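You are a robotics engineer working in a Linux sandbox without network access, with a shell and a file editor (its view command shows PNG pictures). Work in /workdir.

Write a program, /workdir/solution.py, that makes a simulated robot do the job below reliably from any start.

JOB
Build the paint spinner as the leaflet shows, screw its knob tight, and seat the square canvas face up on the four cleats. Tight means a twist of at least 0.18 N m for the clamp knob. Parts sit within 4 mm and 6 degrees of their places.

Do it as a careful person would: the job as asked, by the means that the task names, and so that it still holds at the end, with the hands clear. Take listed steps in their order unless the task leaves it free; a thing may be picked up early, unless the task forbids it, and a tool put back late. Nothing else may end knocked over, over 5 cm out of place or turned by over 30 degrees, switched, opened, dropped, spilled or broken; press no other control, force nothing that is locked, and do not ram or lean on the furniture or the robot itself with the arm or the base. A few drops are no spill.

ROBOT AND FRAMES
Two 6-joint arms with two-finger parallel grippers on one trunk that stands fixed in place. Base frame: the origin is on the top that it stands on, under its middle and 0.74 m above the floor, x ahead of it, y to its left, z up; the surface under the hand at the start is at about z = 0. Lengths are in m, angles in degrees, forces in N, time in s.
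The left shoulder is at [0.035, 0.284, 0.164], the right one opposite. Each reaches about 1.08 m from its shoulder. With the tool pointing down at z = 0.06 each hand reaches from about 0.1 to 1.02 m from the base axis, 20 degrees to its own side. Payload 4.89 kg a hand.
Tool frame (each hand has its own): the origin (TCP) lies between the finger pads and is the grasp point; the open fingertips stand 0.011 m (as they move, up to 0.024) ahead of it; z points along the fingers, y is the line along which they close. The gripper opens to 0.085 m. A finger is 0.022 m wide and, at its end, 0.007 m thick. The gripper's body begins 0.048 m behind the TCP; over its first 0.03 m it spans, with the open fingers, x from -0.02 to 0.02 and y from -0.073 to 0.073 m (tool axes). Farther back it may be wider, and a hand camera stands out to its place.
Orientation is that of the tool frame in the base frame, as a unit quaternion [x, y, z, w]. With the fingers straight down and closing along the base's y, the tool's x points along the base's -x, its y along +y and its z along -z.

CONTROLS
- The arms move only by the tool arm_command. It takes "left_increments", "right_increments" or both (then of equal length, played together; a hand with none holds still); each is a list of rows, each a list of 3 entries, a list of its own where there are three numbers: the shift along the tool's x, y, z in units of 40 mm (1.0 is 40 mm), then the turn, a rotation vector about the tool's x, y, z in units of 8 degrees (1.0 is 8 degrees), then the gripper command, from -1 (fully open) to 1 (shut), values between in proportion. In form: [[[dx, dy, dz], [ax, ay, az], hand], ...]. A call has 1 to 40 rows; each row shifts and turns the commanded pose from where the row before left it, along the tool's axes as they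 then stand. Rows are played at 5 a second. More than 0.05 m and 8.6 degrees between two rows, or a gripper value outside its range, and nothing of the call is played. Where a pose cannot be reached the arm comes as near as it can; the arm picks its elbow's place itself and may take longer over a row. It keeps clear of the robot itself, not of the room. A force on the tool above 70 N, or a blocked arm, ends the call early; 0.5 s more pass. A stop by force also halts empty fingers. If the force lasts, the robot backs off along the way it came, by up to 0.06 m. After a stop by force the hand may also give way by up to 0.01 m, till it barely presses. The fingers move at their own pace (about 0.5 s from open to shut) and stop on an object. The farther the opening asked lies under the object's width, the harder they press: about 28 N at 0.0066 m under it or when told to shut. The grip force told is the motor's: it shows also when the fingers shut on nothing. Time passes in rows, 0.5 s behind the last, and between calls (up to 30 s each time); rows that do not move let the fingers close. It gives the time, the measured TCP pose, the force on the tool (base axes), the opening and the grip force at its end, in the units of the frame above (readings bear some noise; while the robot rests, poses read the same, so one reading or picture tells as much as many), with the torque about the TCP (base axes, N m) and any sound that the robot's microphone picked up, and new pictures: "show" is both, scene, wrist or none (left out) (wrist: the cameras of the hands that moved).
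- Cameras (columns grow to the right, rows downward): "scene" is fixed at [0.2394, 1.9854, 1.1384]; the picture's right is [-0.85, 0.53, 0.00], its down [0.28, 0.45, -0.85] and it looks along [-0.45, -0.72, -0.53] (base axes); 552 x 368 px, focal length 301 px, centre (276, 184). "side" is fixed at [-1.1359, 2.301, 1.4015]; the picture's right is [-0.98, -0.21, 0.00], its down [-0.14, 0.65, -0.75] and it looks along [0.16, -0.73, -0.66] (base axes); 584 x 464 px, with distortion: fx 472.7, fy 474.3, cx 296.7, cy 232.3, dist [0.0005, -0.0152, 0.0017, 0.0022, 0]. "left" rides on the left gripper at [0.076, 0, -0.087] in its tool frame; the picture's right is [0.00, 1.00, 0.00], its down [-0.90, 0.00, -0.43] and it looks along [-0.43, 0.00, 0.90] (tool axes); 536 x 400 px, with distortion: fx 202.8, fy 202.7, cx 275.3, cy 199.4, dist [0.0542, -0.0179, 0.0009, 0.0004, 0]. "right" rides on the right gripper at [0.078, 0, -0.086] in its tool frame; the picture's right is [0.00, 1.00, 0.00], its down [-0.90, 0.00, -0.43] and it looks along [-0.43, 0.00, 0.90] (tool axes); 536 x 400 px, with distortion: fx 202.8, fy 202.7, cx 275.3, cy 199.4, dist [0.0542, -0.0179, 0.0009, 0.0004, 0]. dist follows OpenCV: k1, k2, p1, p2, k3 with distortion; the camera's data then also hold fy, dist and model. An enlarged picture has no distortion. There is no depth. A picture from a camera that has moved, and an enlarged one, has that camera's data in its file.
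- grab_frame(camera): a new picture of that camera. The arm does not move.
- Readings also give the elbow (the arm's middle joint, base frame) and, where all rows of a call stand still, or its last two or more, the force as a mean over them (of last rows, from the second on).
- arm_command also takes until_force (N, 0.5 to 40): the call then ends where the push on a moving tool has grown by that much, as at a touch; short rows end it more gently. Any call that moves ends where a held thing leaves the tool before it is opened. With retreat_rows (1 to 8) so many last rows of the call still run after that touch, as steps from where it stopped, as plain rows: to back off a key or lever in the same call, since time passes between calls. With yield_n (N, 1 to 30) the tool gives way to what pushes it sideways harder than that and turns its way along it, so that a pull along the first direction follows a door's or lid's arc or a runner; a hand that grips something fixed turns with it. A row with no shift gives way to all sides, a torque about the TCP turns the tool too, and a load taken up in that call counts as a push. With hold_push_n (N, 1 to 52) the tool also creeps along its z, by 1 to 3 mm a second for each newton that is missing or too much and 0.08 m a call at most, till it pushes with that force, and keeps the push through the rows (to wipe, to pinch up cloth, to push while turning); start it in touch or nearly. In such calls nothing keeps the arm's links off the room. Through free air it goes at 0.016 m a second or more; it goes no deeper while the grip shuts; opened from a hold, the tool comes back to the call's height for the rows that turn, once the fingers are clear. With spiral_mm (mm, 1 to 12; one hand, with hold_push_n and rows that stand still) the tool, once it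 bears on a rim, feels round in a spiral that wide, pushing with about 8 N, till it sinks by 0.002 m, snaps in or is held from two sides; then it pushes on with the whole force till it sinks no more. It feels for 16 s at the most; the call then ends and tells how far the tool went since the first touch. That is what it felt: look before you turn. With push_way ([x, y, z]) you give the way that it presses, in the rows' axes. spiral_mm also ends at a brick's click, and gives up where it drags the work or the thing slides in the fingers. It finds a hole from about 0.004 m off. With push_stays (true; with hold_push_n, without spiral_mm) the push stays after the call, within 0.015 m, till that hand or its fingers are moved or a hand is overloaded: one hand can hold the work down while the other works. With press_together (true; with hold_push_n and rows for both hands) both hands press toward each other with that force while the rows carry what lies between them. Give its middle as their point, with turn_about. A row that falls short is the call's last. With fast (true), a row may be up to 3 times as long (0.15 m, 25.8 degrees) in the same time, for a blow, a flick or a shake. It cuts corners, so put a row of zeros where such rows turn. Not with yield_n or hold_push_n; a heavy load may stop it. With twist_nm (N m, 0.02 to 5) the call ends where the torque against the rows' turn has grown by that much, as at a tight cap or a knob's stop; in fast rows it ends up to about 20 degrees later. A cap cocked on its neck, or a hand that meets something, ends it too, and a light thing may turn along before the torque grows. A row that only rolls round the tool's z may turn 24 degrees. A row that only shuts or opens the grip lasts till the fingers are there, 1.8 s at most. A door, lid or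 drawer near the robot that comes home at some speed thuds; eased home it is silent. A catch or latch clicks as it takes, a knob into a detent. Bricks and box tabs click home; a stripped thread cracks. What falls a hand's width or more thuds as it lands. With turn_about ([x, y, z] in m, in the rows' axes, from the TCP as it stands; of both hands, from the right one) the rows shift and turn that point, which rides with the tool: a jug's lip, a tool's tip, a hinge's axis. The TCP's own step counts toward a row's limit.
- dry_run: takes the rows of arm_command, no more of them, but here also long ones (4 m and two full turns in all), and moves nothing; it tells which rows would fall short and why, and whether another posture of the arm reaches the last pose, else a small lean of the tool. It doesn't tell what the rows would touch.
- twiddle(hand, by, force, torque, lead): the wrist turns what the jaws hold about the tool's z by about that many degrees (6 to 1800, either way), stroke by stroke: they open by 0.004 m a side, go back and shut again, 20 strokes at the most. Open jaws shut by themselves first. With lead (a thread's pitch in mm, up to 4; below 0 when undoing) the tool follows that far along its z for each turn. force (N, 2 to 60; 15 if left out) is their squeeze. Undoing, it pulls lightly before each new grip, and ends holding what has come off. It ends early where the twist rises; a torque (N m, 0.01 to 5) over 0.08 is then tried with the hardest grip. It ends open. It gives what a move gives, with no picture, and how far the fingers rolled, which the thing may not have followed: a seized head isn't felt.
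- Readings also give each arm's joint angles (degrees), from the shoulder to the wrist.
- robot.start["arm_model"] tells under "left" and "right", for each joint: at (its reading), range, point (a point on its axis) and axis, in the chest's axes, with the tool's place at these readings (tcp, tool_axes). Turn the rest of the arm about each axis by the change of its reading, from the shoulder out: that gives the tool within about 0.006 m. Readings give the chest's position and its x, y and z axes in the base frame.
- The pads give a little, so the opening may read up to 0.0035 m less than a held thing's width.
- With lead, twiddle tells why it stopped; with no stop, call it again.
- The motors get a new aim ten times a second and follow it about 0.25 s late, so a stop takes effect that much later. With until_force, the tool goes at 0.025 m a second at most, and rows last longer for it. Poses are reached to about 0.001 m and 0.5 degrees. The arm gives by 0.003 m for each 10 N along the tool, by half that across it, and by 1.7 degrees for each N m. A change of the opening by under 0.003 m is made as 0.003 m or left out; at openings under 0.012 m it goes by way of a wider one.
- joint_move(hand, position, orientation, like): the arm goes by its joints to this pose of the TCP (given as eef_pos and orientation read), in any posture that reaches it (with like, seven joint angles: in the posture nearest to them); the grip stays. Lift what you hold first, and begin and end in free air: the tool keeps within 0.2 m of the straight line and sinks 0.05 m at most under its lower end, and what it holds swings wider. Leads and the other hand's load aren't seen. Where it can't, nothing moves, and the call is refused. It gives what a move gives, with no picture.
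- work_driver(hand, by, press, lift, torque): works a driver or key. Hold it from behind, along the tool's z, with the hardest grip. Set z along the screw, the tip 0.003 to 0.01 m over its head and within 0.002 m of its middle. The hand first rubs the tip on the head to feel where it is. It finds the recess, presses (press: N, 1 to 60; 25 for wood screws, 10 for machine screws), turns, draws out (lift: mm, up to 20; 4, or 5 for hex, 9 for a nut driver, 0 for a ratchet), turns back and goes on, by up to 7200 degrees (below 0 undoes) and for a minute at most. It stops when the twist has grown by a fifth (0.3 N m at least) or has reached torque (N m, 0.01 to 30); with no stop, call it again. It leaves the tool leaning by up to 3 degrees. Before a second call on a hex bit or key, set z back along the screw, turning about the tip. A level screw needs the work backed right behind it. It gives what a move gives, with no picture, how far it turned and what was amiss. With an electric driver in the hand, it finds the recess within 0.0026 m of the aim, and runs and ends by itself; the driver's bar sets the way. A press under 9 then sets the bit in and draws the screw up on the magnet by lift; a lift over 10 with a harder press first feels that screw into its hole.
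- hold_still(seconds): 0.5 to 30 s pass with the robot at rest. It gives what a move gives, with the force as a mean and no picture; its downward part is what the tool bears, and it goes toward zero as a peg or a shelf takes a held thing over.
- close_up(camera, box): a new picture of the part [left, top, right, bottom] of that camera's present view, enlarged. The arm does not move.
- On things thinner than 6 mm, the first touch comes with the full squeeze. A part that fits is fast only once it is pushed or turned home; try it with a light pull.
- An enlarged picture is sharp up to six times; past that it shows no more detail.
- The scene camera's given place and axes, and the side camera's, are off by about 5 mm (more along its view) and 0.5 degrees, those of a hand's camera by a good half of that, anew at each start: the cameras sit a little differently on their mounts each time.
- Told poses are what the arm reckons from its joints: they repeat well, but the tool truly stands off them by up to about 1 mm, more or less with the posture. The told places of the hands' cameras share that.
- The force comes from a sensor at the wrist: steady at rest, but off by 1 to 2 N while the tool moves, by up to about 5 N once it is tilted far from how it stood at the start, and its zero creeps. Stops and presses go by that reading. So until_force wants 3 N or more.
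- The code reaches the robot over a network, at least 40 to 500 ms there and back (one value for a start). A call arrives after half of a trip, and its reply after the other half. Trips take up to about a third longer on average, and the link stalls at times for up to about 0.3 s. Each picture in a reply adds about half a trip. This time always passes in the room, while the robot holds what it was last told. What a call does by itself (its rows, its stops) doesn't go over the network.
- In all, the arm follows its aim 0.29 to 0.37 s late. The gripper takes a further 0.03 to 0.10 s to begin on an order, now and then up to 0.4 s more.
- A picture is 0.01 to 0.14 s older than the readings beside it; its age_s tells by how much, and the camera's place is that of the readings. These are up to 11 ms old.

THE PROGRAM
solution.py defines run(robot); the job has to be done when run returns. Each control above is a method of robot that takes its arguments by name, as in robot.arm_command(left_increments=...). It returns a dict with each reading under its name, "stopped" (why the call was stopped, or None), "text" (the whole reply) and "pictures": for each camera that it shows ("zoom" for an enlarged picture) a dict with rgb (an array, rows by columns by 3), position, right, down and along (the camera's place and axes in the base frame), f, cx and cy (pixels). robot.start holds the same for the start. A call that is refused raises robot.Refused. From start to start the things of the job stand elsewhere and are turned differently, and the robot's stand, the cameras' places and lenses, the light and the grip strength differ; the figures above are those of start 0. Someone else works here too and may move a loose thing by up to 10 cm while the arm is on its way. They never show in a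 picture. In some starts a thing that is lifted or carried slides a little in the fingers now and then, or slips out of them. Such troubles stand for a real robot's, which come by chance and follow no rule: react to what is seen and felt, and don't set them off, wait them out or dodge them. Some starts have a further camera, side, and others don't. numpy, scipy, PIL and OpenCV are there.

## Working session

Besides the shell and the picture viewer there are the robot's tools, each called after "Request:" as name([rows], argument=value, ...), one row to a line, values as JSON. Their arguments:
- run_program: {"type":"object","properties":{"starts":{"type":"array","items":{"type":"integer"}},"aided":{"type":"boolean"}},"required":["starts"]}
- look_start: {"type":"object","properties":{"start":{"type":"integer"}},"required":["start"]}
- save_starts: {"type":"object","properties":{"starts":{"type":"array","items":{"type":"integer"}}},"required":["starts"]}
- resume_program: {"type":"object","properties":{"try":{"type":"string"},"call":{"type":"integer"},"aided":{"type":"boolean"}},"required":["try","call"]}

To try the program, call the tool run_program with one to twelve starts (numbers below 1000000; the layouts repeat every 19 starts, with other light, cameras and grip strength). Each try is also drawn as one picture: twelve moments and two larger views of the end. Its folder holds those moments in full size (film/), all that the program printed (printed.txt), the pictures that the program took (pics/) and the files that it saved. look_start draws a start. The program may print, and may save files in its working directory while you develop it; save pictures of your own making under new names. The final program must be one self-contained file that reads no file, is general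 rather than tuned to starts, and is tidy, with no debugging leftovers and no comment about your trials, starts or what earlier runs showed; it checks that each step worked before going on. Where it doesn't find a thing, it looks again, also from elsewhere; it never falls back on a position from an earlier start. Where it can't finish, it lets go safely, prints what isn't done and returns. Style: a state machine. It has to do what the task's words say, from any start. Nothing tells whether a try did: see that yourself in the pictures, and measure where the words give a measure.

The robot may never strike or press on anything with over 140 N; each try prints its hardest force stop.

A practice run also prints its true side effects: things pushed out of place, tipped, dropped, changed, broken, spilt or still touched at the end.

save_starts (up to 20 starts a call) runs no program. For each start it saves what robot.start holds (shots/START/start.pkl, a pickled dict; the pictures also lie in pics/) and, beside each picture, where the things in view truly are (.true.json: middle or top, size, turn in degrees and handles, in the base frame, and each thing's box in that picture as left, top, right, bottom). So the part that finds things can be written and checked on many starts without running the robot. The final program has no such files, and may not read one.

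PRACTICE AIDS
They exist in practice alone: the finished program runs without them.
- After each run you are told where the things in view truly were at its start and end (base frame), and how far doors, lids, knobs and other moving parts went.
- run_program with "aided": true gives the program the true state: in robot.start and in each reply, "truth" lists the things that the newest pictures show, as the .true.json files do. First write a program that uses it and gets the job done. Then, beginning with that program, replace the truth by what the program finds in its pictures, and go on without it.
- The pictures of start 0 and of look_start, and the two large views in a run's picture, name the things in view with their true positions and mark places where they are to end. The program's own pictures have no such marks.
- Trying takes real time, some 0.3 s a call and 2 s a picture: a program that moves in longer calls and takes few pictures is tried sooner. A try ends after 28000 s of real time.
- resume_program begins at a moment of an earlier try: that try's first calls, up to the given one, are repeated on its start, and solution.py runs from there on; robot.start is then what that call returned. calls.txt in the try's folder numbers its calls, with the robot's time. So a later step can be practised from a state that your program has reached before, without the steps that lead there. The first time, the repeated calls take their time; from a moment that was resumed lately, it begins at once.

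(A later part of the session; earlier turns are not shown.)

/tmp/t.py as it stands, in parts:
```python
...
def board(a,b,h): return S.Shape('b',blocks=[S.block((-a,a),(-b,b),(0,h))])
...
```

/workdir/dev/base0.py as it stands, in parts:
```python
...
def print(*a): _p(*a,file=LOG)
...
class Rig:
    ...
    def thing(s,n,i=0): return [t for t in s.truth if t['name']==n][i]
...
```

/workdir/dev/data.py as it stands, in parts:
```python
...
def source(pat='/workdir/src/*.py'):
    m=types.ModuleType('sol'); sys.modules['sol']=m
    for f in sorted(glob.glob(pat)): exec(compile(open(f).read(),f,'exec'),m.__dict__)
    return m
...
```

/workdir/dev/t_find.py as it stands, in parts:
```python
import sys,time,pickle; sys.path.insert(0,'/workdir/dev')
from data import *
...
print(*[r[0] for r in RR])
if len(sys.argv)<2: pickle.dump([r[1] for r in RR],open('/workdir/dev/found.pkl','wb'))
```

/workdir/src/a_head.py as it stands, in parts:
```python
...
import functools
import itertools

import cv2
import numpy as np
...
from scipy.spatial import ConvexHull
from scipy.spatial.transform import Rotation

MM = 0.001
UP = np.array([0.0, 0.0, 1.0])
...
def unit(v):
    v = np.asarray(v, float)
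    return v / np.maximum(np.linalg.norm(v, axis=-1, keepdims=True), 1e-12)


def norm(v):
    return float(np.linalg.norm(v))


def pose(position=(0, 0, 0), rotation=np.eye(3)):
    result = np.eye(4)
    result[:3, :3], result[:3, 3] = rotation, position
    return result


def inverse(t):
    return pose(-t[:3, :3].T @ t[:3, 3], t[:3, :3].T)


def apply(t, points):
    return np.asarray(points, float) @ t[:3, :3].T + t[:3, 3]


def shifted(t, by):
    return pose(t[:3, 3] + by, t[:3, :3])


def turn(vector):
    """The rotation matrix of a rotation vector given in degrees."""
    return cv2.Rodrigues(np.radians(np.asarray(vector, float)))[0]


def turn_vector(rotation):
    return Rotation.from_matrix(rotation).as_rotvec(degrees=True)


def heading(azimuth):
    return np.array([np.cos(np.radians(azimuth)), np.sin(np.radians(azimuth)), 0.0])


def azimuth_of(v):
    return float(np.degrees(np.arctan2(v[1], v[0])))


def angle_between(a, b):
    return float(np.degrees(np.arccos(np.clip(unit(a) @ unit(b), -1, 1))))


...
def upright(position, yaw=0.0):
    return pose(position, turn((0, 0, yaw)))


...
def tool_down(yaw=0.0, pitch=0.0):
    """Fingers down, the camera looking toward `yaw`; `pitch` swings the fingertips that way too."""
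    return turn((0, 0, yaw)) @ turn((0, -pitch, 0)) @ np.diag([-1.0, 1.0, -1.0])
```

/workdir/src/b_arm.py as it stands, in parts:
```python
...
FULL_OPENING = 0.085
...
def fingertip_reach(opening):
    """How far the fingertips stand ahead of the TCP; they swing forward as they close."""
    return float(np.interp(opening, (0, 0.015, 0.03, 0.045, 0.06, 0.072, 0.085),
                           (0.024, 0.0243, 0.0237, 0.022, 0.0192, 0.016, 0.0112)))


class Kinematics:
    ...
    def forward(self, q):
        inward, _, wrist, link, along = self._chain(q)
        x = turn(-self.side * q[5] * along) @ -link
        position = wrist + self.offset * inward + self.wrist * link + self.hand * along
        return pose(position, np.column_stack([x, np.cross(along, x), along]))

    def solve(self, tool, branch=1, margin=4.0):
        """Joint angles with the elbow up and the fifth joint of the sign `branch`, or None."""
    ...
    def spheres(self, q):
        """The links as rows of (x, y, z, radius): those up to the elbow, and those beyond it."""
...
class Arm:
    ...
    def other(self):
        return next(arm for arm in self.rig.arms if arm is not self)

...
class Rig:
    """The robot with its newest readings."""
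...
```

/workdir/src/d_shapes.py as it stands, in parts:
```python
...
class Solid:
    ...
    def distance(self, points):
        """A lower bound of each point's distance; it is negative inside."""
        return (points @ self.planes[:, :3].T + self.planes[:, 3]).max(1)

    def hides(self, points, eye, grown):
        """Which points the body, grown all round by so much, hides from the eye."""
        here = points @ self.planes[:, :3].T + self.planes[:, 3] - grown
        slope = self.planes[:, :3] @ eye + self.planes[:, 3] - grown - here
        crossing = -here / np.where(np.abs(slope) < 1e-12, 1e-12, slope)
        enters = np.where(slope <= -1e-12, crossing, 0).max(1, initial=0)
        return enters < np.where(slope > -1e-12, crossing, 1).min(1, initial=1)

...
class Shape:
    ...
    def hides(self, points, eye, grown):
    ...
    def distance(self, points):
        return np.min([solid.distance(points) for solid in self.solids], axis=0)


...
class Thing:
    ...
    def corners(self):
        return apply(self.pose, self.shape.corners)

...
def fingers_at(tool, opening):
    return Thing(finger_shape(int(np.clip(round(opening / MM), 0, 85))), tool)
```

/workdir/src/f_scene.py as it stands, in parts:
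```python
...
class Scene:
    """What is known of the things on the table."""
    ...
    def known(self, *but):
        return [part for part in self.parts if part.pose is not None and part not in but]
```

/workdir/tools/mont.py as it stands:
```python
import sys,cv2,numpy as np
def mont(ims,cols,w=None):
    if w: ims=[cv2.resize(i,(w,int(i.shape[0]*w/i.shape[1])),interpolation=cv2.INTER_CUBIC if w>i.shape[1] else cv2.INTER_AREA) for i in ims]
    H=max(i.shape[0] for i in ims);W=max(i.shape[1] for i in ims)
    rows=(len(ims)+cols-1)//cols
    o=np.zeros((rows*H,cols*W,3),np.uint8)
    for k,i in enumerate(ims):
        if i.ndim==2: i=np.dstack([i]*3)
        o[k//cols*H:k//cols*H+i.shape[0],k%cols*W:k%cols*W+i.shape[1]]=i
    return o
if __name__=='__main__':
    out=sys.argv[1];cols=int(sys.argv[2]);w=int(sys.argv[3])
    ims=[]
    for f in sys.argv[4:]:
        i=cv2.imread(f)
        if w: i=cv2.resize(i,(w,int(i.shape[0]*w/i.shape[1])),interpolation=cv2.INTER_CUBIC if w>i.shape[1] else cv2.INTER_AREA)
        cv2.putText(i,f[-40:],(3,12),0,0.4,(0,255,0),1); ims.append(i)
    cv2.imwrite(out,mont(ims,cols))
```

```bash
cd /workdir && cat > src/g_plan.py <<'E'


# ---------------------------------------------------------------------------------------- planning

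FAR = 0.03                          # gaps wider than this need not be known
TRAVEL_FLOOR = 0.085                # the hands travel above every loose part
HAND_SPHERES = np.array([(0, side * y, z, r) for side in (-1, 1) for y, z, r in ((30, 0, 30), (38, -40, 38), (33, -80, 42))]
                        + [(82, 0, -98, 26), (50, 0, -118, 22), (-33, 0, -100, 36)]) * MM
PARKS = [np.array(q, float) for q in ((-15, -15, 95, 80, 90, -15), (-40, -30, 105, 75, 90, -15),
                                      (-70, -35, 110, 75, 90, -15), (-100, -35, 110, 75, 90, -15),
                                      (-25, -15, 70, 55, 90, -15), (10, -10, 70, 60, 90, -15))]


class Space:
    """A set of things to keep clear of."""

    def __init__(self, things):
        solids = [(solid, thing.pose) for thing in things for solid in thing.shape.solids]
        self.planes = [solid.planes @ inverse(place) for solid, place in solids]
        self.low, self.high = (np.array([bound(apply(place, solid.corners), 0) for solid, place in solids]).reshape(-1, 3)
                               for bound in (np.min, np.max))

    def gap(self, points, radii=0.0):
        radii = np.broadcast_to(radii, len(points))
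        gap, pad = FAR, FAR + radii.max()
        for k in np.flatnonzero(np.all((self.low < points.max(0) + pad) & (self.high > points.min(0) - pad), axis=1)):
            near = np.all((points > self.low[k] - pad) & (points < self.high[k] + pad), axis=1)
            if near.any():
                gap = min(gap, ((points[near] @ self.planes[k][:, :3].T + self.planes[k][:, 3]).max(1) - radii[near]).min())
        return gap


def sphere_gap(a, b):
    return (cdist(a[:, :3], b[:, :3]) - a[:, 3:] - b[:, 3]).min()


def hand_points(tool, opening):
    return apply(tool, np.vstack([fingers_at(tool, opening).shape.skin, WRIST.skin]))


class Posture:
    """An arm at certain joint angles, as spheres."""

    def __init__(self, arm, q):
        self.arm, self.q, self.tool = arm, q, arm.model.forward(q)
        self.branch = 1 if q[4] >= 0 else -1
        self.inner, self.outer = arm.model.spheres(q)
        self.hand = np.c_[apply(self.tool, HAND_SPHERES[:, :3]), HAND_SPHERES[:, 3]]
        self.spheres = np.vstack([self.inner, self.outer, self.hand])

    @staticmethod
    def at(arm, tool, branch=1):
        """The posture for a pose of the tool, or None if there is none that steers well."""
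        q = arm.model.solve(tool, branch)
        return Posture(arm, q) if q is not None and 11 < abs(q[4]) < 165 else None

    def is_clear(self, space, margin=0.012):
        """Whether the links keep clear of the space, and the arm of itself."""
        links = np.vstack([self.inner[10:], self.outer])
        return (sphere_gap(np.vstack([self.outer[9:], self.hand]), self.inner[:21]) > margin + 0.005
                and sphere_gap(np.vstack([self.outer[-4:], self.hand]), self.outer[:9]) > margin
                and space.gap(links[:, :3], links[:, 3]) > margin)

    def meets(self, other, margin=0.022):
        return sphere_gap(self.spheres, other.spheres) < margin

    @property
    def strain(self):
        """How awkward it is: near a joint's limit, folded up, stretched out or singular."""
        bend, wrist, roll = self.q[2], abs(self.q[4]), abs(self.q[5])
        return (max(bend - 138, 0) / 12 + max(55 - bend, 0) / 25 + max(30 - wrist, wrist - 150, 0) / 8
                + max(roll - 140, 0) / 20 + roll / 600)


def parks(arm):
    return [Posture(arm, q) for q in PARKS]


class Router:
    """Finds the way of an arm, with what it holds, from one pose in free air to another."""

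    def __init__(self, scene, arm, opening, load=None, grip=None):
        self.arm, self.opening = arm, opening
        self.space = Space(scene.obstacles(load))
        self.load = apply(grip, load.shape.skin) if load else np.empty((0, 3))

    def body(self, tool):
        return np.vstack([hand_points(tool, self.opening), apply(tool, self.load)])

    def gap(self, tool):
        return self.space.gap(self.body(tool))

    def allows(self, posture, other, margin, floor=0.0):
        if posture is None or not posture.is_clear(self.space, 0.008) or posture.meets(other, 0.016):
            return False
        load = np.c_[apply(posture.tool, self.load[::7]), np.full(len(self.load[::7]), 0.02)]
        if len(load) and sphere_gap(load, np.vstack([other.spheres, posture.inner, posture.outer[:16]])) < 0:
            return False
        body = self.body(posture.tool)
        return body[:, 2].min() > floor and self.space.gap(body) > margin

    def exits(self, start, other):
        """Ways out of a tight spot: lists of postures that lead up from it, the shortest first."""
        margin = min(self.gap(start.tool) - 0.001, 0.006)
        rise = max(TRAVEL_FLOOR + 0.008 - self.body(start.tool)[:, 2].min(), 0.0)
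        found = []
        for way in [UP] + [unit(UP - 2 * start.tool[:3, 2])] * bool(start.tool[2, 2] > -0.99):
            ladder = [start]
            for height in np.arange(rise % 0.02, 0.33, 0.02):
                posture = Posture.at(self.arm, shifted(start.tool, way / way[2] * height), start.branch)
                if not self.allows(posture, other, margin):
                    break
                ladder = ladder + [posture]
                if height > rise - 0.001 and self.gap(posture.tool) > 0.018:
                    found.append(ladder)
        return sorted(found, key=len)

    def crossing(self, a, b, other):
        count = int(max(np.abs(b.q - a.q).max() / 6, norm(b.tool[:3, 3] - a.tool[:3, 3]) / 0.028)) + 1
        postures = [Posture(self.arm, q) for q in np.linspace(a.q, b.q, count + 1)]
        order = sorted(range(1, count), key=lambda k: k % 4)
        return postures if all(self.allows(postures[k], other, 0.016, TRAVEL_FLOOR - 0.005) for k in order) else None

    def route(self, start, goal, other):
        """Postures that lead from start to goal past the other arm's posture, or None."""
        ups, downs = self.exits(start, other), self.exits(goal, other)
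        if not ups or not downs:
            return None
        pairs = {tuple(next((k for k, way in enumerate(ways) if way[-1].tool[2, 3] > height), len(ways) - 1)
                       for ways in (ups, downs)) for height in np.arange(0.1, 0.5, 0.04)}
        for via in [None] + [Posture.at(self.arm, pose((x, y * self.arm.model.side, 0.33), tool_down()))
                             for x, y in ((0.36, 0.15), (0.38, -0.1), (0.42, 0.38))]:
            for up, down in sorted(pairs):
                stops = [stop for stop in (ups[up][-1], via, downs[down][-1]) if stop]
                legs = [self.crossing(a, b, other) for a, b in zip(stops, stops[1:])]
                if all(legs):
                    return ups[up][:-1] + [posture for leg in legs for posture in leg] + downs[down][-2::-1]
        return None


class Hold(NamedTuple):
    """A way to hold a part, in millimetres in its frame."""
    width: float
    height: float                   # of the point between the pads
    lowest: float                   # how low the fingertips may go
    pitches: tuple                  # how far the hand may lean from the part's axis
    cost: float = 0.0
    along: float = 0.0


SHALLOW, STEEP = (0, 10, 20, 30, 40), (0, 10, 20, 30, 40, 50, 60, 75, 90)
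ARM_HOLDS = [Hold(22, 6, 1.8, SHALLOW[:3], cost, side * x) for side in (-1, 1) for x, cost in ((43, 0), (58, 1), (79, 3))]
HOLDS = {BEARING: [Hold(31, 5, 1.8, SHALLOW)], WASHER: [Hold(31, 2, -2, SHALLOW)], KNOB: [Hold(35, 10, 2.5, SHALLOW)],
         HUB: [Hold(58, 29, 17, STEEP), Hold(8, 53, 44, STEEP, 1.5)], LOWER_ARM: ARM_HOLDS, UPPER_ARM: ARM_HOLDS,
         CLEAT: [Hold(27, 36.3, 23, STEEP), Hold(10, 43, 39.3, SHALLOW, 2.5)]}


class Grasp(NamedTuple):
    tool: np.ndarray                # in the part's frame
    width: float
    cost: float


def grasp_at(point, closing, fingers, depth, width, cost, aside=0.0):
    """The grasp that has this point between the pads, `depth` behind the fingertips."""
    axes = np.column_stack([np.cross(closing, fingers), closing, fingers])
    return Grasp(pose(point - axes @ (aside, 0, fingertip_reach(width) - depth), axes), width, cost)


def grasps(part):
    if part.shape is CANVAS:
        top = max((heading(a) for a in range(0, 360, 90)), key=lambda way: part.pose[2, :3] @ way)
        return [grasp_at(0.065 * top + along * np.cross(UP, top), side * UP, turn((0, 0, lean)) @ -top, 0.009, 0.017,
                         abs(lean) / 40 + 30 * abs(along))
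                for lean in range(-45, 46, 15) for side in (-1, 1) for along in (0, -0.015, 0.015)]
    level = azimuth_of(np.cross(part.pose[2, :3], UP))
    azimuths = (-90, 90) if part.shape.symmetry == 180 else level + np.arange(0, 360, 15)
    found = []
    for hold, azimuth in itertools.product(HOLDS[part.shape], azimuths):
        for pitch in sorted({side * pitch for pitch in hold.pitches for side in (-1, 1)}):
            room, lean = hold.height - hold.lowest, np.radians(abs(pitch))
            aside = np.clip(-pitch / 4, -5, 5) * (room < 10)
            depth = min((room - (11 - abs(aside)) * np.sin(lean)) / max(np.cos(lean), 0.01), 10)
            if depth > 0:
                found.append(grasp_at(np.array([hold.along, 0, hold.height]) * MM, heading(azimuth),
                                      turn(pitch * heading(azimuth)) @ -UP, depth * MM, hold.width * MM,
                                      hold.cost + abs(pitch) / (15 if room < 10 else 60), aside * MM))
    return found


def lean_of(tool):
    return angle_between(tool[:3, 2], -UP)


class Reach(NamedTuple):
    """How a hand comes in to a pose: from `hover` straight to `there`, with its fingers so far apart."""
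    cost: float
    there: Posture
    hover: Posture
    opening: float


class Planner:
    """Chooses the arm, the grasp and the postures with which to take a part to one of some goals."""

    def __init__(self, scene, part, shunned=()):
        self.scene, self.part, self.shunned = scene, part, shunned
        self.everything = Space(scene.obstacles(part))
        self.fixed = Space([scene.room, scene.board] + [thing for thing in scene.seats if thing is not part])
        self.loose = Space([scene.mast, scene.leaflets] + scene.known(part, *scene.seats))
        self.screens = [scene.mast, scene.leaflets] + scene.known(part, *scene.seats)

    def reach(self, arm, tool, back, openings, branch=1):
        postures = [Posture.at(arm, shifted(tool, k * back), branch) for k in (0, 1)]
        if not all(posture and posture.is_clear(self.everything) for posture in postures):
            return None
        free = [k for k, park in enumerate(self.scene.parks(arm.other)) if not any(p.meets(park) for p in postures)]
        if not free:
            return None
        cost = max(p.strain for p in postures) + 0.4 * min(free[0], 2) + lean_of(tool) / 25 + (lean_of(tool) / 45) ** 2
        cost += sum(3 for hand, old in self.shunned if hand is arm and norm(turn_vector((inverse(old) @ tool)[:3, :3])) < 25
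                    and norm(old[:3, 3] - tool[:3, 3]) < 0.04)
        options = []
        for rank, opening in enumerate(openings):
            points = hand_points(tool, opening)
            gap = min(self.loose.gap(points + k * back) for k in (0, 0.3, 0.65, 1))
            if gap > 0.003 and min(self.fixed.gap(points + k * back) for k in (0, 0.5, 1)) > 0.001:
                options.append(Reach(cost + 0.7 * rank + 4 * max(1 - gap / 0.014, 0) ** 2, *postures, opening))
                if gap > 0.009:
                    break
        return min(options, key=lambda option: option.cost, default=None)

    def sees(self, reach, point):
        eye = (reach.hover.tool @ reach.hover.arm.camera.mount)[:3, 3]
        return not any(screen.hides([point], eye, 0.008) for screen in self.screens if screen.distance([point])[0] > 0.009)

    def pick(self, arm, grasp):
        tool = self.part.pose @ grasp.tool
        if lean_of(tool) > 62:
            return None
        tip = apply(tool, (0, 0, fingertip_reach(grasp.width)))
        rise = self.part.corners[:, 2].max() - tip[2] + 0.03
        openings = [min(grasp.width + spare, FULL_OPENING) for spare in (0.018, 0.009)]
        for way in [UP] + [-tool[:3, 2]] * (lean_of(tool) > 5):
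            reach = self.reach(arm, tool, way * rise / max(way[2], 0.7), openings)
            if reach and abs(way @ tool[:3, 1]) < 0.12:
                return reach._replace(cost=reach.cost + grasp.cost + 5 * (not self.sees(reach, self.part.middle)))
        return None

    def put(self, arm, grip, width, goals, rise, budget=np.inf):
        """The best way to bring the part, held at `grip`, down onto one of the goals."""
        tools = sorted((goal @ inverse(grip) for goal in goals), key=lambda tool: -abs(tool[0, 0]))
        branches = (1, -1) if lean_of(tools[0]) > 70 else (1,)
        postures = [Posture.at(arm, tool, branch) for tool in tools for branch in branches]
        best = None
        for posture in sorted(filter(None, postures), key=lambda posture: round(posture.strain, 1)):
            if posture.strain + lean_of(posture.tool) / 25 + (lean_of(posture.tool) / 45) ** 2 + 0.1 > budget:
                break
            reach = self.reach(arm, posture.tool, rise * UP, [width + 0.01], posture.branch)
            if reach and reach.cost < budget:
                best, budget = reach, reach.cost
        return best

    def transfer(self, arms, goals, rise, accept=lambda grasp, put: True):
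        """The grasp and the two reaches that cost least, or None."""
        options = [(grasp.cost + lean_of(self.part.pose @ grasp.tool) / 25 + lean_of(goals[0] @ grasp.tool) / 25
                    + (lean_of(self.part.pose @ grasp.tool) / 45) ** 2 + (lean_of(goals[0] @ grasp.tool) / 45) ** 2, grasp)
                   for grasp in grasps(self.part)]
        best, budget = None, np.inf
        for least, grasp in sorted(options, key=lambda option: option[0]):
            if least + 0.1 > budget:
                break
            for arm in arms:
                pick = self.pick(arm, grasp)
                put = pick and self.put(arm, inverse(grasp.tool), grasp.width, goals, rise, budget - pick.cost)
                if put and accept(grasp, put):
                    best, budget = (grasp, pick, put), pick.cost + put.cost
        return best
E
python3 - <<'E'
s=open('/workdir/src/a_head.py').read()
s=s.replace("import itertools\n","import itertools\nfrom typing import NamedTuple\n").replace("from scipy.spatial.transform","from scipy.spatial.distance import cdist\nfrom scipy.spatial.transform")
open('/workdir/src/a_head.py','w').write(s)
s=open('/workdir/src/f_scene.py').read()
s+='''
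    def obstacles(self, *but):
        return [self.room, self.mast, self.board, self.leaflets] + self.known(*but)

    @functools.cache
    def parks(self, arm):
        """The postures in which an idle arm can wait."""
        space = Space([self.room, self.mast, self.leaflets])
        return [park for park in (Posture(arm, q) for q in PARKS)
                if park.is_clear(space) and space.gap(park.hand[:, :3], park.hand[:, 3]) > 0.02]
'''
open('/workdir/src/f_scene.py','w').write(s)
s=open('/workdir/src/g_plan.py').read()
s=s.replace('''def parks(arm):
    return [Posture(arm, q) for q in PARKS]


''','')
open('/workdir/src/g_plan.py','w').write(s)
E
cat > dev/t_plan.py <<'E'
import sys,time,pickle; sys.path.insert(0,'/workdir/dev')
from data import *
from multiprocessing import Pool
S=source('/workdir/src/[a-g]_*.py'); FOUND=pickle.load(open('/workdir/dev/found.pkl','rb'))
class Rb: start=pickle.load(open('/workdir/shots/0/start.pkl','rb'))
SPIN=float(sys.argv[1])
def one(s):
    rig=S.Rig(Rb); sc=S.Scene(); sc.board.pose=sc.leaflets.pose=FOUND[s][0]; sc.room.pose=S.upright(FOUND[s][0][:3,3])
    for p,T in zip(sc.parts,FOUND[s][1:]): p.pose=T
    if s==16: sc.lower.pose=S.upright((.345,.28,.009),90)
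    F=S.upright(sc.foot.pose[:3,3],SPIN); sc.seats[sc.foot]=np.eye(4); out='%2d '%s; t0=time.time()
    for k,(p,z) in enumerate(zip(sc.parts[1:],(24,34,66,66,78,82,67,67,67,67,105.3))):
        seat=F@S.upright(np.array([0,0,z*1e-3])+(S.heading(90*k)*S.CLEAT_HOLE if p.shape is S.CLEAT else 0),90*(p is sc.upper)+45*(p is sc.canvas))
        goals=[seat@S.upright((0,0,0),a) for a in range(0,360,p.shape.symmetry or 15)]
        pl=S.Planner(sc,p).transfer(rig.arms,goals,0.07 if p is not sc.canvas else 0.04)
        if pl:
            g,pick,put=pl; arm=pick.there.arm; pk=sc.parks(arm.other)
            o=next(o for o in pk if not pick.there.meets(o) and not pick.hover.meets(o))
            r1=S.Router(sc,arm,pick.opening).route(sc.parks(arm)[0],pick.hover,o); r2=S.Router(sc,arm,g.width,p,S.inverse(g.tool)).route(pick.hover,put.hover,o)
            c=pick.cost+put.cost
            if c>1.5 or not r1 or not r2: out+=' %s:%s c%.1f l%d/%d w%d p%d%s%s |'%(p.name[:5],arm.name[0],c,S.lean_of(pick.there.tool),S.lean_of(put.there.tool),g.width*1e3,pk.index(o),'' if r1 else ' NOROUTE1','' if r2 else ' NOROUTE2')
            if p is sc.canvas: out+=' q5 %d az %d'%(put.there.q[4],S.azimuth_of(put.there.tool[:3,2]))
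        else: out+=' %s:NONE |'%p.name
        p.pose=seat; sc.seats[p]=seat
    return out+' %.0fs'%(time.time()-t0)
with Pool(2) as P: print(*P.map(one,range(19)),sep='\n')
E
export OMP_NUM_THREADS=1 OPENBLAS_NUM_THREADS=1; python3 dev/t_plan.py 0
```

```text
 0  washer:NONE | knob:r c1.7 l0/0 w35 p0 | cleat:l c2.5 l19/20 w27 p0 | cleat:l c1.7 l9/9 w27 p0 | cleat:l c10.2 l10/90 w27 p0 NOROUTE2 | canva:l c9.1 l14/90 w17 p0 | q5 -109 az -30 30s
 1  washer:NONE | knob:l c7.6 l29/29 w35 p0 | cleat:l c1.1 l0/0 w27 p0 NOROUTE1 NOROUTE2 | cleat:l c2.8 l20/19 w27 p0 | cleat:l c3.9 l30/29 w27 p0 | cleat:r c4.1 l20/19 w27 p0 | canva:l c9.2 l14/90 w17 p0 | q5 -113 az -30 31s
 2  washer:NONE | knob:l c3.6 l6/19 w35 p4 | cleat:r c1.8 l9/10 w27 p0 | cleat:l c3.2 l20/19 w27 p0 | cleat:r c2.6 l9/10 w27 p0 | canva:r c8.7 l0/90 w17 p0 | q5 -86 az 44 33s
 3  hub:r c2.1 l10/9 w58 p5 NOROUTE1 | washer:NONE | knob:l c2.5 l9/9 w35 p2 NOROUTE1 NOROUTE2 | cleat:l c0.3 l0/0 w27 p0 NOROUTE1 | cleat:l c1.6 l9/9 w27 p0 | cleat:r c4.9 l19/19 w27 p0 | cleat:r c2.4 l10/9 w27 p0 | canva:r c8.4 l0/90 w17 p0 | q5 -92 az 44 29s
 4  hub:r c2.6 l20/19 w58 p0 | lower:r c0.6 l0/0 w22 p0 NOROUTE1 | washer:NONE | knob:l c5.4 l30/30 w35 p0 | cleat:r c2.6 l19/19 w27 p0 | cleat:l c0.1 l0/0 w27 p0 NOROUTE1 | cleat:l c4.0 l20/19 w27 p0 | canva:l c8.8 l0/90 w17 p0 NOROUTE2 | q5 151 az 44 29s
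 5  washer:NONE | knob:r c6.9 l19/19 w35 p0 | cleat:l c0.5 l0/0 w27 p0 NOROUTE1 | cleat:l c11.3 l10/90 w27 p0 | canva:r c9.0 l14/89 w17 p0 | q5 32 az 119 19s
 6  hub:l c4.2 l20/20 w58 p0 | washer:NONE | knob:l c1.7 l9/9 w35 p0 | cleat:l c3.7 l20/19 w27 p0 | cleat:l c2.6 l20/20 w27 p0 | canva:r c8.4 l0/90 w17 p0 | q5 -77 az 44 42s
 7  beari:r c7.3 l30/29 w31 p3 NOROUTE1 NOROUTE2 | hub:l c1.7 l0/0 w58 p0 | washer:NONE | cleat:l c0.3 l0/0 w27 p0 NOROUTE1 | canva:l c8.9 l14/90 w17 p0 | q5 29 az -120 32s
 8  beari:r c0.9 l0/0 w31 p3 NOROUTE1 NOROUTE2 | hub:r c4.0 l30/29 w58 p0 | washer:NONE | canva:l c8.9 l14/90 w17 p0 | q5 44 az -120 47s
 9  beari:l c7.3 l30/29 w31 p0 | upper:r c0.2 l0/0 w22 p0 NOROUTE1 NOROUTE2 | washer:NONE | knob:r c1.9 l9/9 w35 p0 | canva:r c8.3 l0/90 w17 p0 | q5 -84 az 44 44s
10  hub:r c3.3 l20/20 w58 p5 | washer:NONE | knob:l c1.8 l9/9 w35 p0 | cleat:l c2.4 l10/9 w27 p0 | cleat:l c2.7 l9/9 w27 p0 | cleat:NONE | cleat:r c6.7 l39/40 w27 p0 | canva:l c8.9 l0/90 w17 p0 | q5 -69 az -45 43s
11  beari:l c2.9 l16/9 w31 p3 NOROUTE1 NOROUTE2 | washer:NONE | knob:l c5.6 l30/29 w35 p0 | cleat:r c2.6 l9/10 w27 p0 | cleat:r c1.7 l0/0 w27 p0 | canva:r c8.7 l0/90 w17 p0 NOROUTE2 | q5 149 az -45 26s
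12  upper:r c0.1 l0/0 w22 p0 NOROUTE1 NOROUTE2 | washer:NONE | knob:l c1.8 l10/10 w35 p0 | cleat:l c0.4 l0/0 w27 p0 NOROUTE2 | cleat:l c2.7 l20/19 w27 p0 | cleat:l c1.8 l10/9 w27 p0 | canva:r c8.4 l0/89 w17 p0 | q5 -87 az 44 44s
13  beari:r c1.7 l10/9 w31 p0 | hub:r c0.9 l0/0 w58 p3 NOROUTE2 | upper:r c0.1 l0/0 w22 p0 NOROUTE1 NOROUTE2 | washer:NONE | knob:r c1.6 l0/0 w35 p0 | cleat:r c1.8 l9/10 w27 p0 | canva:r c8.2 l0/90 w17 p0 | q5 -92 az 44 46s
14  washer:NONE | knob:l c5.5 l17/29 w35 p5 | cleat:l c1.3 l0/0 w27 p0 NOROUTE1 NOROUTE2 | cleat:r c4.8 l29/30 w27 p0 | canva:r c9.0 l15/90 w17 p0 | q5 35 az 120 36s
15  hub:r c2.5 l19/20 w58 p0 | washer:NONE | knob:r c4.0 l9/9 w35 p0 | canva:l c9.1 l0/90 w17 p0 NOROUTE2 | q5 148 az 44 39s
16  beari:l c1.9 l0/0 w31 p0 | hub:r c2.6 l19/20 w58 p0 | washer:NONE | knob:r c1.9 l0/0 w35 p0 | cleat:l c3.9 l30/30 w27 p0 | cleat:r c4.3 l30/29 w27 p0 | cleat:l c2.5 l19/20 w27 p0 | canva:r c9.1 l15/90 w17 p0 | q5 28 az 119 35s
17  hub:r c4.8 l31/29 w58 p2 NOROUTE1 NOROUTE2 | washer:NONE | knob:l c5.4 l30/29 w35 p0 | cleat:r c3.1 l9/10 w27 p0 | cleat:r c2.8 l9/9 w27 p0 | cleat:r c6.1 l31/50 w27 p0 | canva:l c8.9 l0/90 w17 p1 | q5 -77 az -44 44s
18  beari:l c1.9 l10/9 w31 p0 | washer:NONE | cleat:r c3.2 l19/20 w27 p0 | cleat:r c4.4 l30/30 w27 p0 | canva:r c8.6 l0/90 w17 p0 NOROUTE2 | q5 152 az -45 24s
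```

```bash
cd /workdir && python3 - <<'E'
s=open('/workdir/src/g_plan.py').read()
a=s.index('PARKS = '); b=s.index('class Space')
s=s[:a]+'''PARKS = [np.array([swivel, lift, bend, lift + bend, 90.0, -15.0])
         for swivel in (-25, -50, -75, -105, 10) for lift, bend in ((-22, 80), (-36, 100), (-30, 60))]


'''+s[b:]
s=s.replace('''        free = [k for k, park in enumerate(self.scene.parks(arm.other)) if not any(p.meets(park) for p in postures)]
        if not free:
            return None
        cost = max(p.strain for p in postures) + 0.4 * min(free[0], 2) + lean_of(tool) / 25 + (lean_of(tool) / 45) ** 2
''','''        cost = max(p.strain for p in postures) + lean_cost(tool)
''').replace('''        return min(options, key=lambda option: option.cost, default=None)
''','''        if not options:
            return None
        above = Posture.at(arm, shifted(tool, back + 0.07 * UP), branch) or postures[1]
        for rank, park in enumerate(self.scene.parks(arm.other)):
            if not any(posture.meets(park) for posture in (above, *postures)):
                best = min(options, key=lambda option: option.cost)
                return best._replace(cost=best.cost + 0.5 * (rank > 0))
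        return None
''').replace('''class Reach(''','''def lean_cost(tool):
    lean = lean_of(tool)
    return lean / 25 + (lean / 45) ** 2


class Reach(''').replace("posture.strain + lean_of(posture.tool) / 25 + (lean_of(posture.tool) / 45) ** 2 + 0.1","posture.strain + lean_cost(posture.tool) + 0.1")
s=s.replace('''        options = [(grasp.cost + lean_of(self.part.pose @ grasp.tool) / 25 + lean_of(goals[0] @ grasp.tool) / 25
                    + (lean_of(self.part.pose @ grasp.tool) / 45) ** 2 + (lean_of(goals[0] @ grasp.tool) / 45) ** 2, grasp)
                   for grasp in grasps(self.part)]
''','''        options = [(grasp.cost + lean_cost(self.part.pose @ grasp.tool) + lean_cost(goals[0] @ grasp.tool), grasp)
                   for grasp in grasps(self.part) if lean_of(goals[0] @ grasp.tool) <= most_lean]
''').replace("def transfer(self, arms, goals, rise, accept=lambda grasp, put: True):","def transfer(self, arms, goals, rise, most_lean=91):").replace("if put and accept(grasp, put):","if put:").replace("if least + 0.1 > budget:","if least + 0.4 > budget:")
s=s.replace("+ max(roll - 140, 0) / 20 + roll / 600)","+ max(roll - 140, 0) / 20 + roll / 600 + 3 * max(-self.arm.model.side * self.tool[1, 3] - 0.1, 0))").replace("folded up, stretched out or singular","folded up, stretched out, singular or across")
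s=s.replace("max(bend - 138, 0) / 12","max(bend - 143, 0) / 10")
s=s.replace("CLEAT: [Hold(27, 36.3, 23, STEEP), Hold(10, 43, 39.3, SHALLOW, 2.5)]}","CLEAT: [Hold(27, 36.3, 23, STEEP), Hold(27, 36.3, 23, STEEP, 0.8, depth=5), Hold(10, 43, 39.3, SHALLOW, 2.5)]}")
s=s.replace("    along: float = 0.0\n","    along: float = 0.0              # where along an arm\n    depth: float = 10.0             # how far the fingertips go past the point at most\n").replace("max(np.cos(lean), 0.01), 10)","max(np.cos(lean), 0.01), hold.depth)")
s=s.replace("return ups[up][:-1] + [posture for leg in legs for posture in leg] + downs[down][-2::-1]","return ups[up] + [posture for leg in legs for posture in leg] + downs[down][::-1]")
s=s.replace('''        ups, downs = self.exits(start, other), self.exits(goal, other)
''','''        if norm(goal.tool[:3, 3] - start.tool[:3, 3]) < 0.05 and np.abs(goal.q - start.q).max() < 25:
            direct = self.crossing(start, goal, other, min(self.gap(start.tool), self.gap(goal.tool), 0.01) - 0.002, 0)
            if direct:
                return direct
        ups, downs = self.exits(start, other), self.exits(goal, other)
''').replace("def crossing(self, a, b, other):","def crossing(self, a, b, other, margin=0.016, floor=TRAVEL_FLOOR - 0.005):").replace("other, 0.016, TRAVEL_FLOOR - 0.005) for k","other, margin, floor) for k")
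s=s.replace("        tools = sorted((goal @ inverse(grip) for goal in goals), key=lambda tool: -abs(tool[0, 0]))\n","        tools = [goal @ inverse(grip) for goal in goals]\n")
open('/workdir/src/g_plan.py','w').write(s)
s=open('/workdir/dev/t_plan.py').read()
s=s.replace("(24,34,66,66,78,","(24,34,66,66,81.5,")
a=s.index("            o=next(o"); b=s.index("            c=pick")
s=s[:a]+'''            R1=S.Router(sc,arm,pick.opening); R2=S.Router(sc,arm,g.width,p,S.inverse(g.tool)); r1=r2=None
            for o in pk:
                if not pick.there.meets(o) and not pick.hover.meets(o) and (r1:=R1.route(sc.parks(arm)[0],pick.hover,o)): break
            r2=any(R2.route(pick.hover,put.hover,o2) for o2 in pk if not any(x.meets(o2) for x in (pick.hover,put.hover,put.there)))
'''+s[b:].replace("c>1.5","c>4").replace("p.name[:5]","p.name[:3]")
open('/workdir/dev/t_plan.py','w').write(s)
E
export OMP_NUM_THREADS=1 OPENBLAS_NUM_THREADS=1; python3 dev/t_plan.py 30
```

```text
 0  cle:r c8.5 l23/60 w27 p0 | can:r c9.5 l0/90 w17 p0 | q5 115 az -105 7s
 1  kno:l c7.6 l29/30 w35 p0 | cle:l c4.4 l30/30 w27 p0 | cle:r c4.1 l20/19 w27 p0 | can:r c8.8 l0/89 w17 p0 | q5 115 az -105 9s
 2  can:l c8.1 l0/90 w17 p0 | q5 134 az 74 6s
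 3  kno:l c2.5 l9/10 w35 p11 NOROUTE1 NOROUTE2 | cle:r c4.7 l19/19 w27 p0 | can:r c8.1 l0/90 w17 p0 | q5 -28 az 74 12s
 4  cle:l c4.5 l20/19 w27 p0 | can:l c8.1 l0/90 w17 p0 | q5 30 az -105 7s
 5  kno:r c6.7 l19/19 w35 p0 | cle:r c11.2 l10/89 w27 p0 | can:r c8.3 l0/90 w17 p0 | q5 107 az -105 7s
 6  hub:l c4.0 l20/19 w58 p0 | cle:l c4.0 l20/19 w27 p0 | can:l c8.2 l0/90 w17 p0 | q5 -126 az -15 7s
 7  bea:r c7.5 l30/30 w31 p9 | can:l c9.1 l0/89 w17 p0 | q5 23 az -105 8s
 8  hub:l c4.9 l30/30 w58 p0 | can:r c8.0 l0/90 w17 p0 | q5 -40 az 74 5s
 9  bea:l c7.1 l30/29 w31 p0 | can:l c8.1 l0/89 w17 p0 | q5 137 az 74 5s
10  cleat:NONE | cle:r c6.4 l39/40 w27 p0 | can:l c9.9 l0/90 w17 p0 | q5 16 az -105 8s
11  kno:r c6.5 l30/30 w35 p0 | can:r c8.0 l0/89 w17 p0 | q5 111 az -105 9s
12  can:l c8.5 l0/90 w17 p0 | q5 29 az -104 7s
13  can:r c8.0 l0/90 w17 p0 | q5 -31 az 74 5s
14  kno:l c5.8 l17/30 w35 p11 | cle:r c4.7 l29/29 w27 p0 | can:r c8.3 l0/90 w17 p0 | q5 112 az -105 7s
15  can:l c8.4 l0/90 w17 p0 | q5 27 az -105 6s
16  cle:l c4.3 l30/29 w27 p0 | cle:r c4.3 l30/29 w27 p0 | can:r c9.1 l0/90 w17 p0 | q5 110 az -105 9s
17  hub:r c4.9 l31/30 w58 p9 | cle:r c5.9 l31/49 w27 p0 | can:r c10.3 l30/90 w17 p0 | q5 -127 az 14 10s
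18  cle:r c4.4 l30/29 w27 p0 | can:r c7.9 l0/90 w17 p0 | q5 113 az -105 6s
```

```bash
cd /workdir && ls -la . src dev tools && wc -l src/*.py dev/*.py
```

```text
.:
total 60
drwxr-xr-x  9 agent agent  4096 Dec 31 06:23 .
drwxr-xr-x 22 root  root   4096 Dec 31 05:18 ..
drwxr-xr-x  2 agent agent  4096 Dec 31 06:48 dev
drwxr-xr-x  2 agent agent  4096 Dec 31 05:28 pics
drwxr-xr-x 34 agent agent  4096 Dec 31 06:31 runs
drwxr-xr-x 22 agent agent  4096 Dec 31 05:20 shots
-rw-r--r--  1 agent agent 18066 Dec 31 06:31 solution.py
drwxr-xr-x  2 agent agent  4096 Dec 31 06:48 src
drwxr-xr-x  3 agent agent  4096 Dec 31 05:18 start0
drwxr-xr-x  2 agent agent  4096 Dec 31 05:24 tools

dev:
total 100
drwxr-xr-x 2 agent agent  4096 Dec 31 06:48 .
drwxr-xr-x 9 agent agent  4096 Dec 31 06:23 ..
-rw-r--r-- 1 agent agent  4123 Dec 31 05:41 base0.py
-rw-r--r-- 1 agent agent  6441 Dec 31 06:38 corr.pkl
-rw-r--r-- 1 agent agent  3335 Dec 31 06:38 data.py
-rw-r--r-- 1 agent agent 40528 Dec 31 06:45 found.pkl
-rw-r--r-- 1 agent agent  1501 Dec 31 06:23 rec.py
-rw-r--r-- 1 agent agent  1510 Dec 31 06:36 t_calib.py
-rw-r--r-- 1 agent agent  2999 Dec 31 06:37 t_dims.py
-rw-r--r-- 1 agent agent  1147 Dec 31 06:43 t_find.py
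-rw-r--r-- 1 agent agent  2113 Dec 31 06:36 t_parts.py
-rw-r--r-- 1 agent agent  2074 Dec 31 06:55 t_plan.py
-rw-r--r-- 1 agent agent  1032 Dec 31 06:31 x_hand.py
-rw-r--r-- 1 agent agent  1991 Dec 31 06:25 x_survey.py

src:
total 80
drwxr-xr-x 2 agent agent  4096 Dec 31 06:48 .
drwxr-xr-x 9 agent agent  4096 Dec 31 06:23 ..
-rw-r--r-- 1 agent agent  2610 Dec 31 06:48 a_head.py
-rw-r--r-- 1 agent agent  9677 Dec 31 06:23 b_arm.py
-rw-r--r-- 1 agent agent  5500 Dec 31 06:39 c_cam.py
-rw-r--r-- 1 agent agent 11994 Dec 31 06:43 d_shapes.py
-rw-r--r-- 1 agent agent  6649 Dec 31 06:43 e_fit.py
-rw-r--r-- 1 agent agent 10569 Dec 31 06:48 f_scene.py
-rw-r--r-- 1 agent agent 14880 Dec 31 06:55 g_plan.py

tools:
total 12
drwxr-xr-x 2 agent agent 4096 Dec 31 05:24 .
drwxr-xr-x 9 agent agent 4096 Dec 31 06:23 ..
-rw-r--r-- 1 agent agent  880 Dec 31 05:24 mont.py
  104 src/a_head.py
  220 src/b_arm.py
  123 src/c_cam.py
  222 src/d_shapes.py
  116 src/e_fit.py
  187 src/f_scene.py
  286 src/g_plan.py
   72 dev/base0.py
   60 dev/data.py
   24 dev/rec.py
   26 dev/t_calib.py
   42 dev/t_dims.py
   16 dev/t_find.py
   28 dev/t_parts.py
   28 dev/t_plan.py
   16 dev/x_hand.py
   27 dev/x_survey.py
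 1597 total
```

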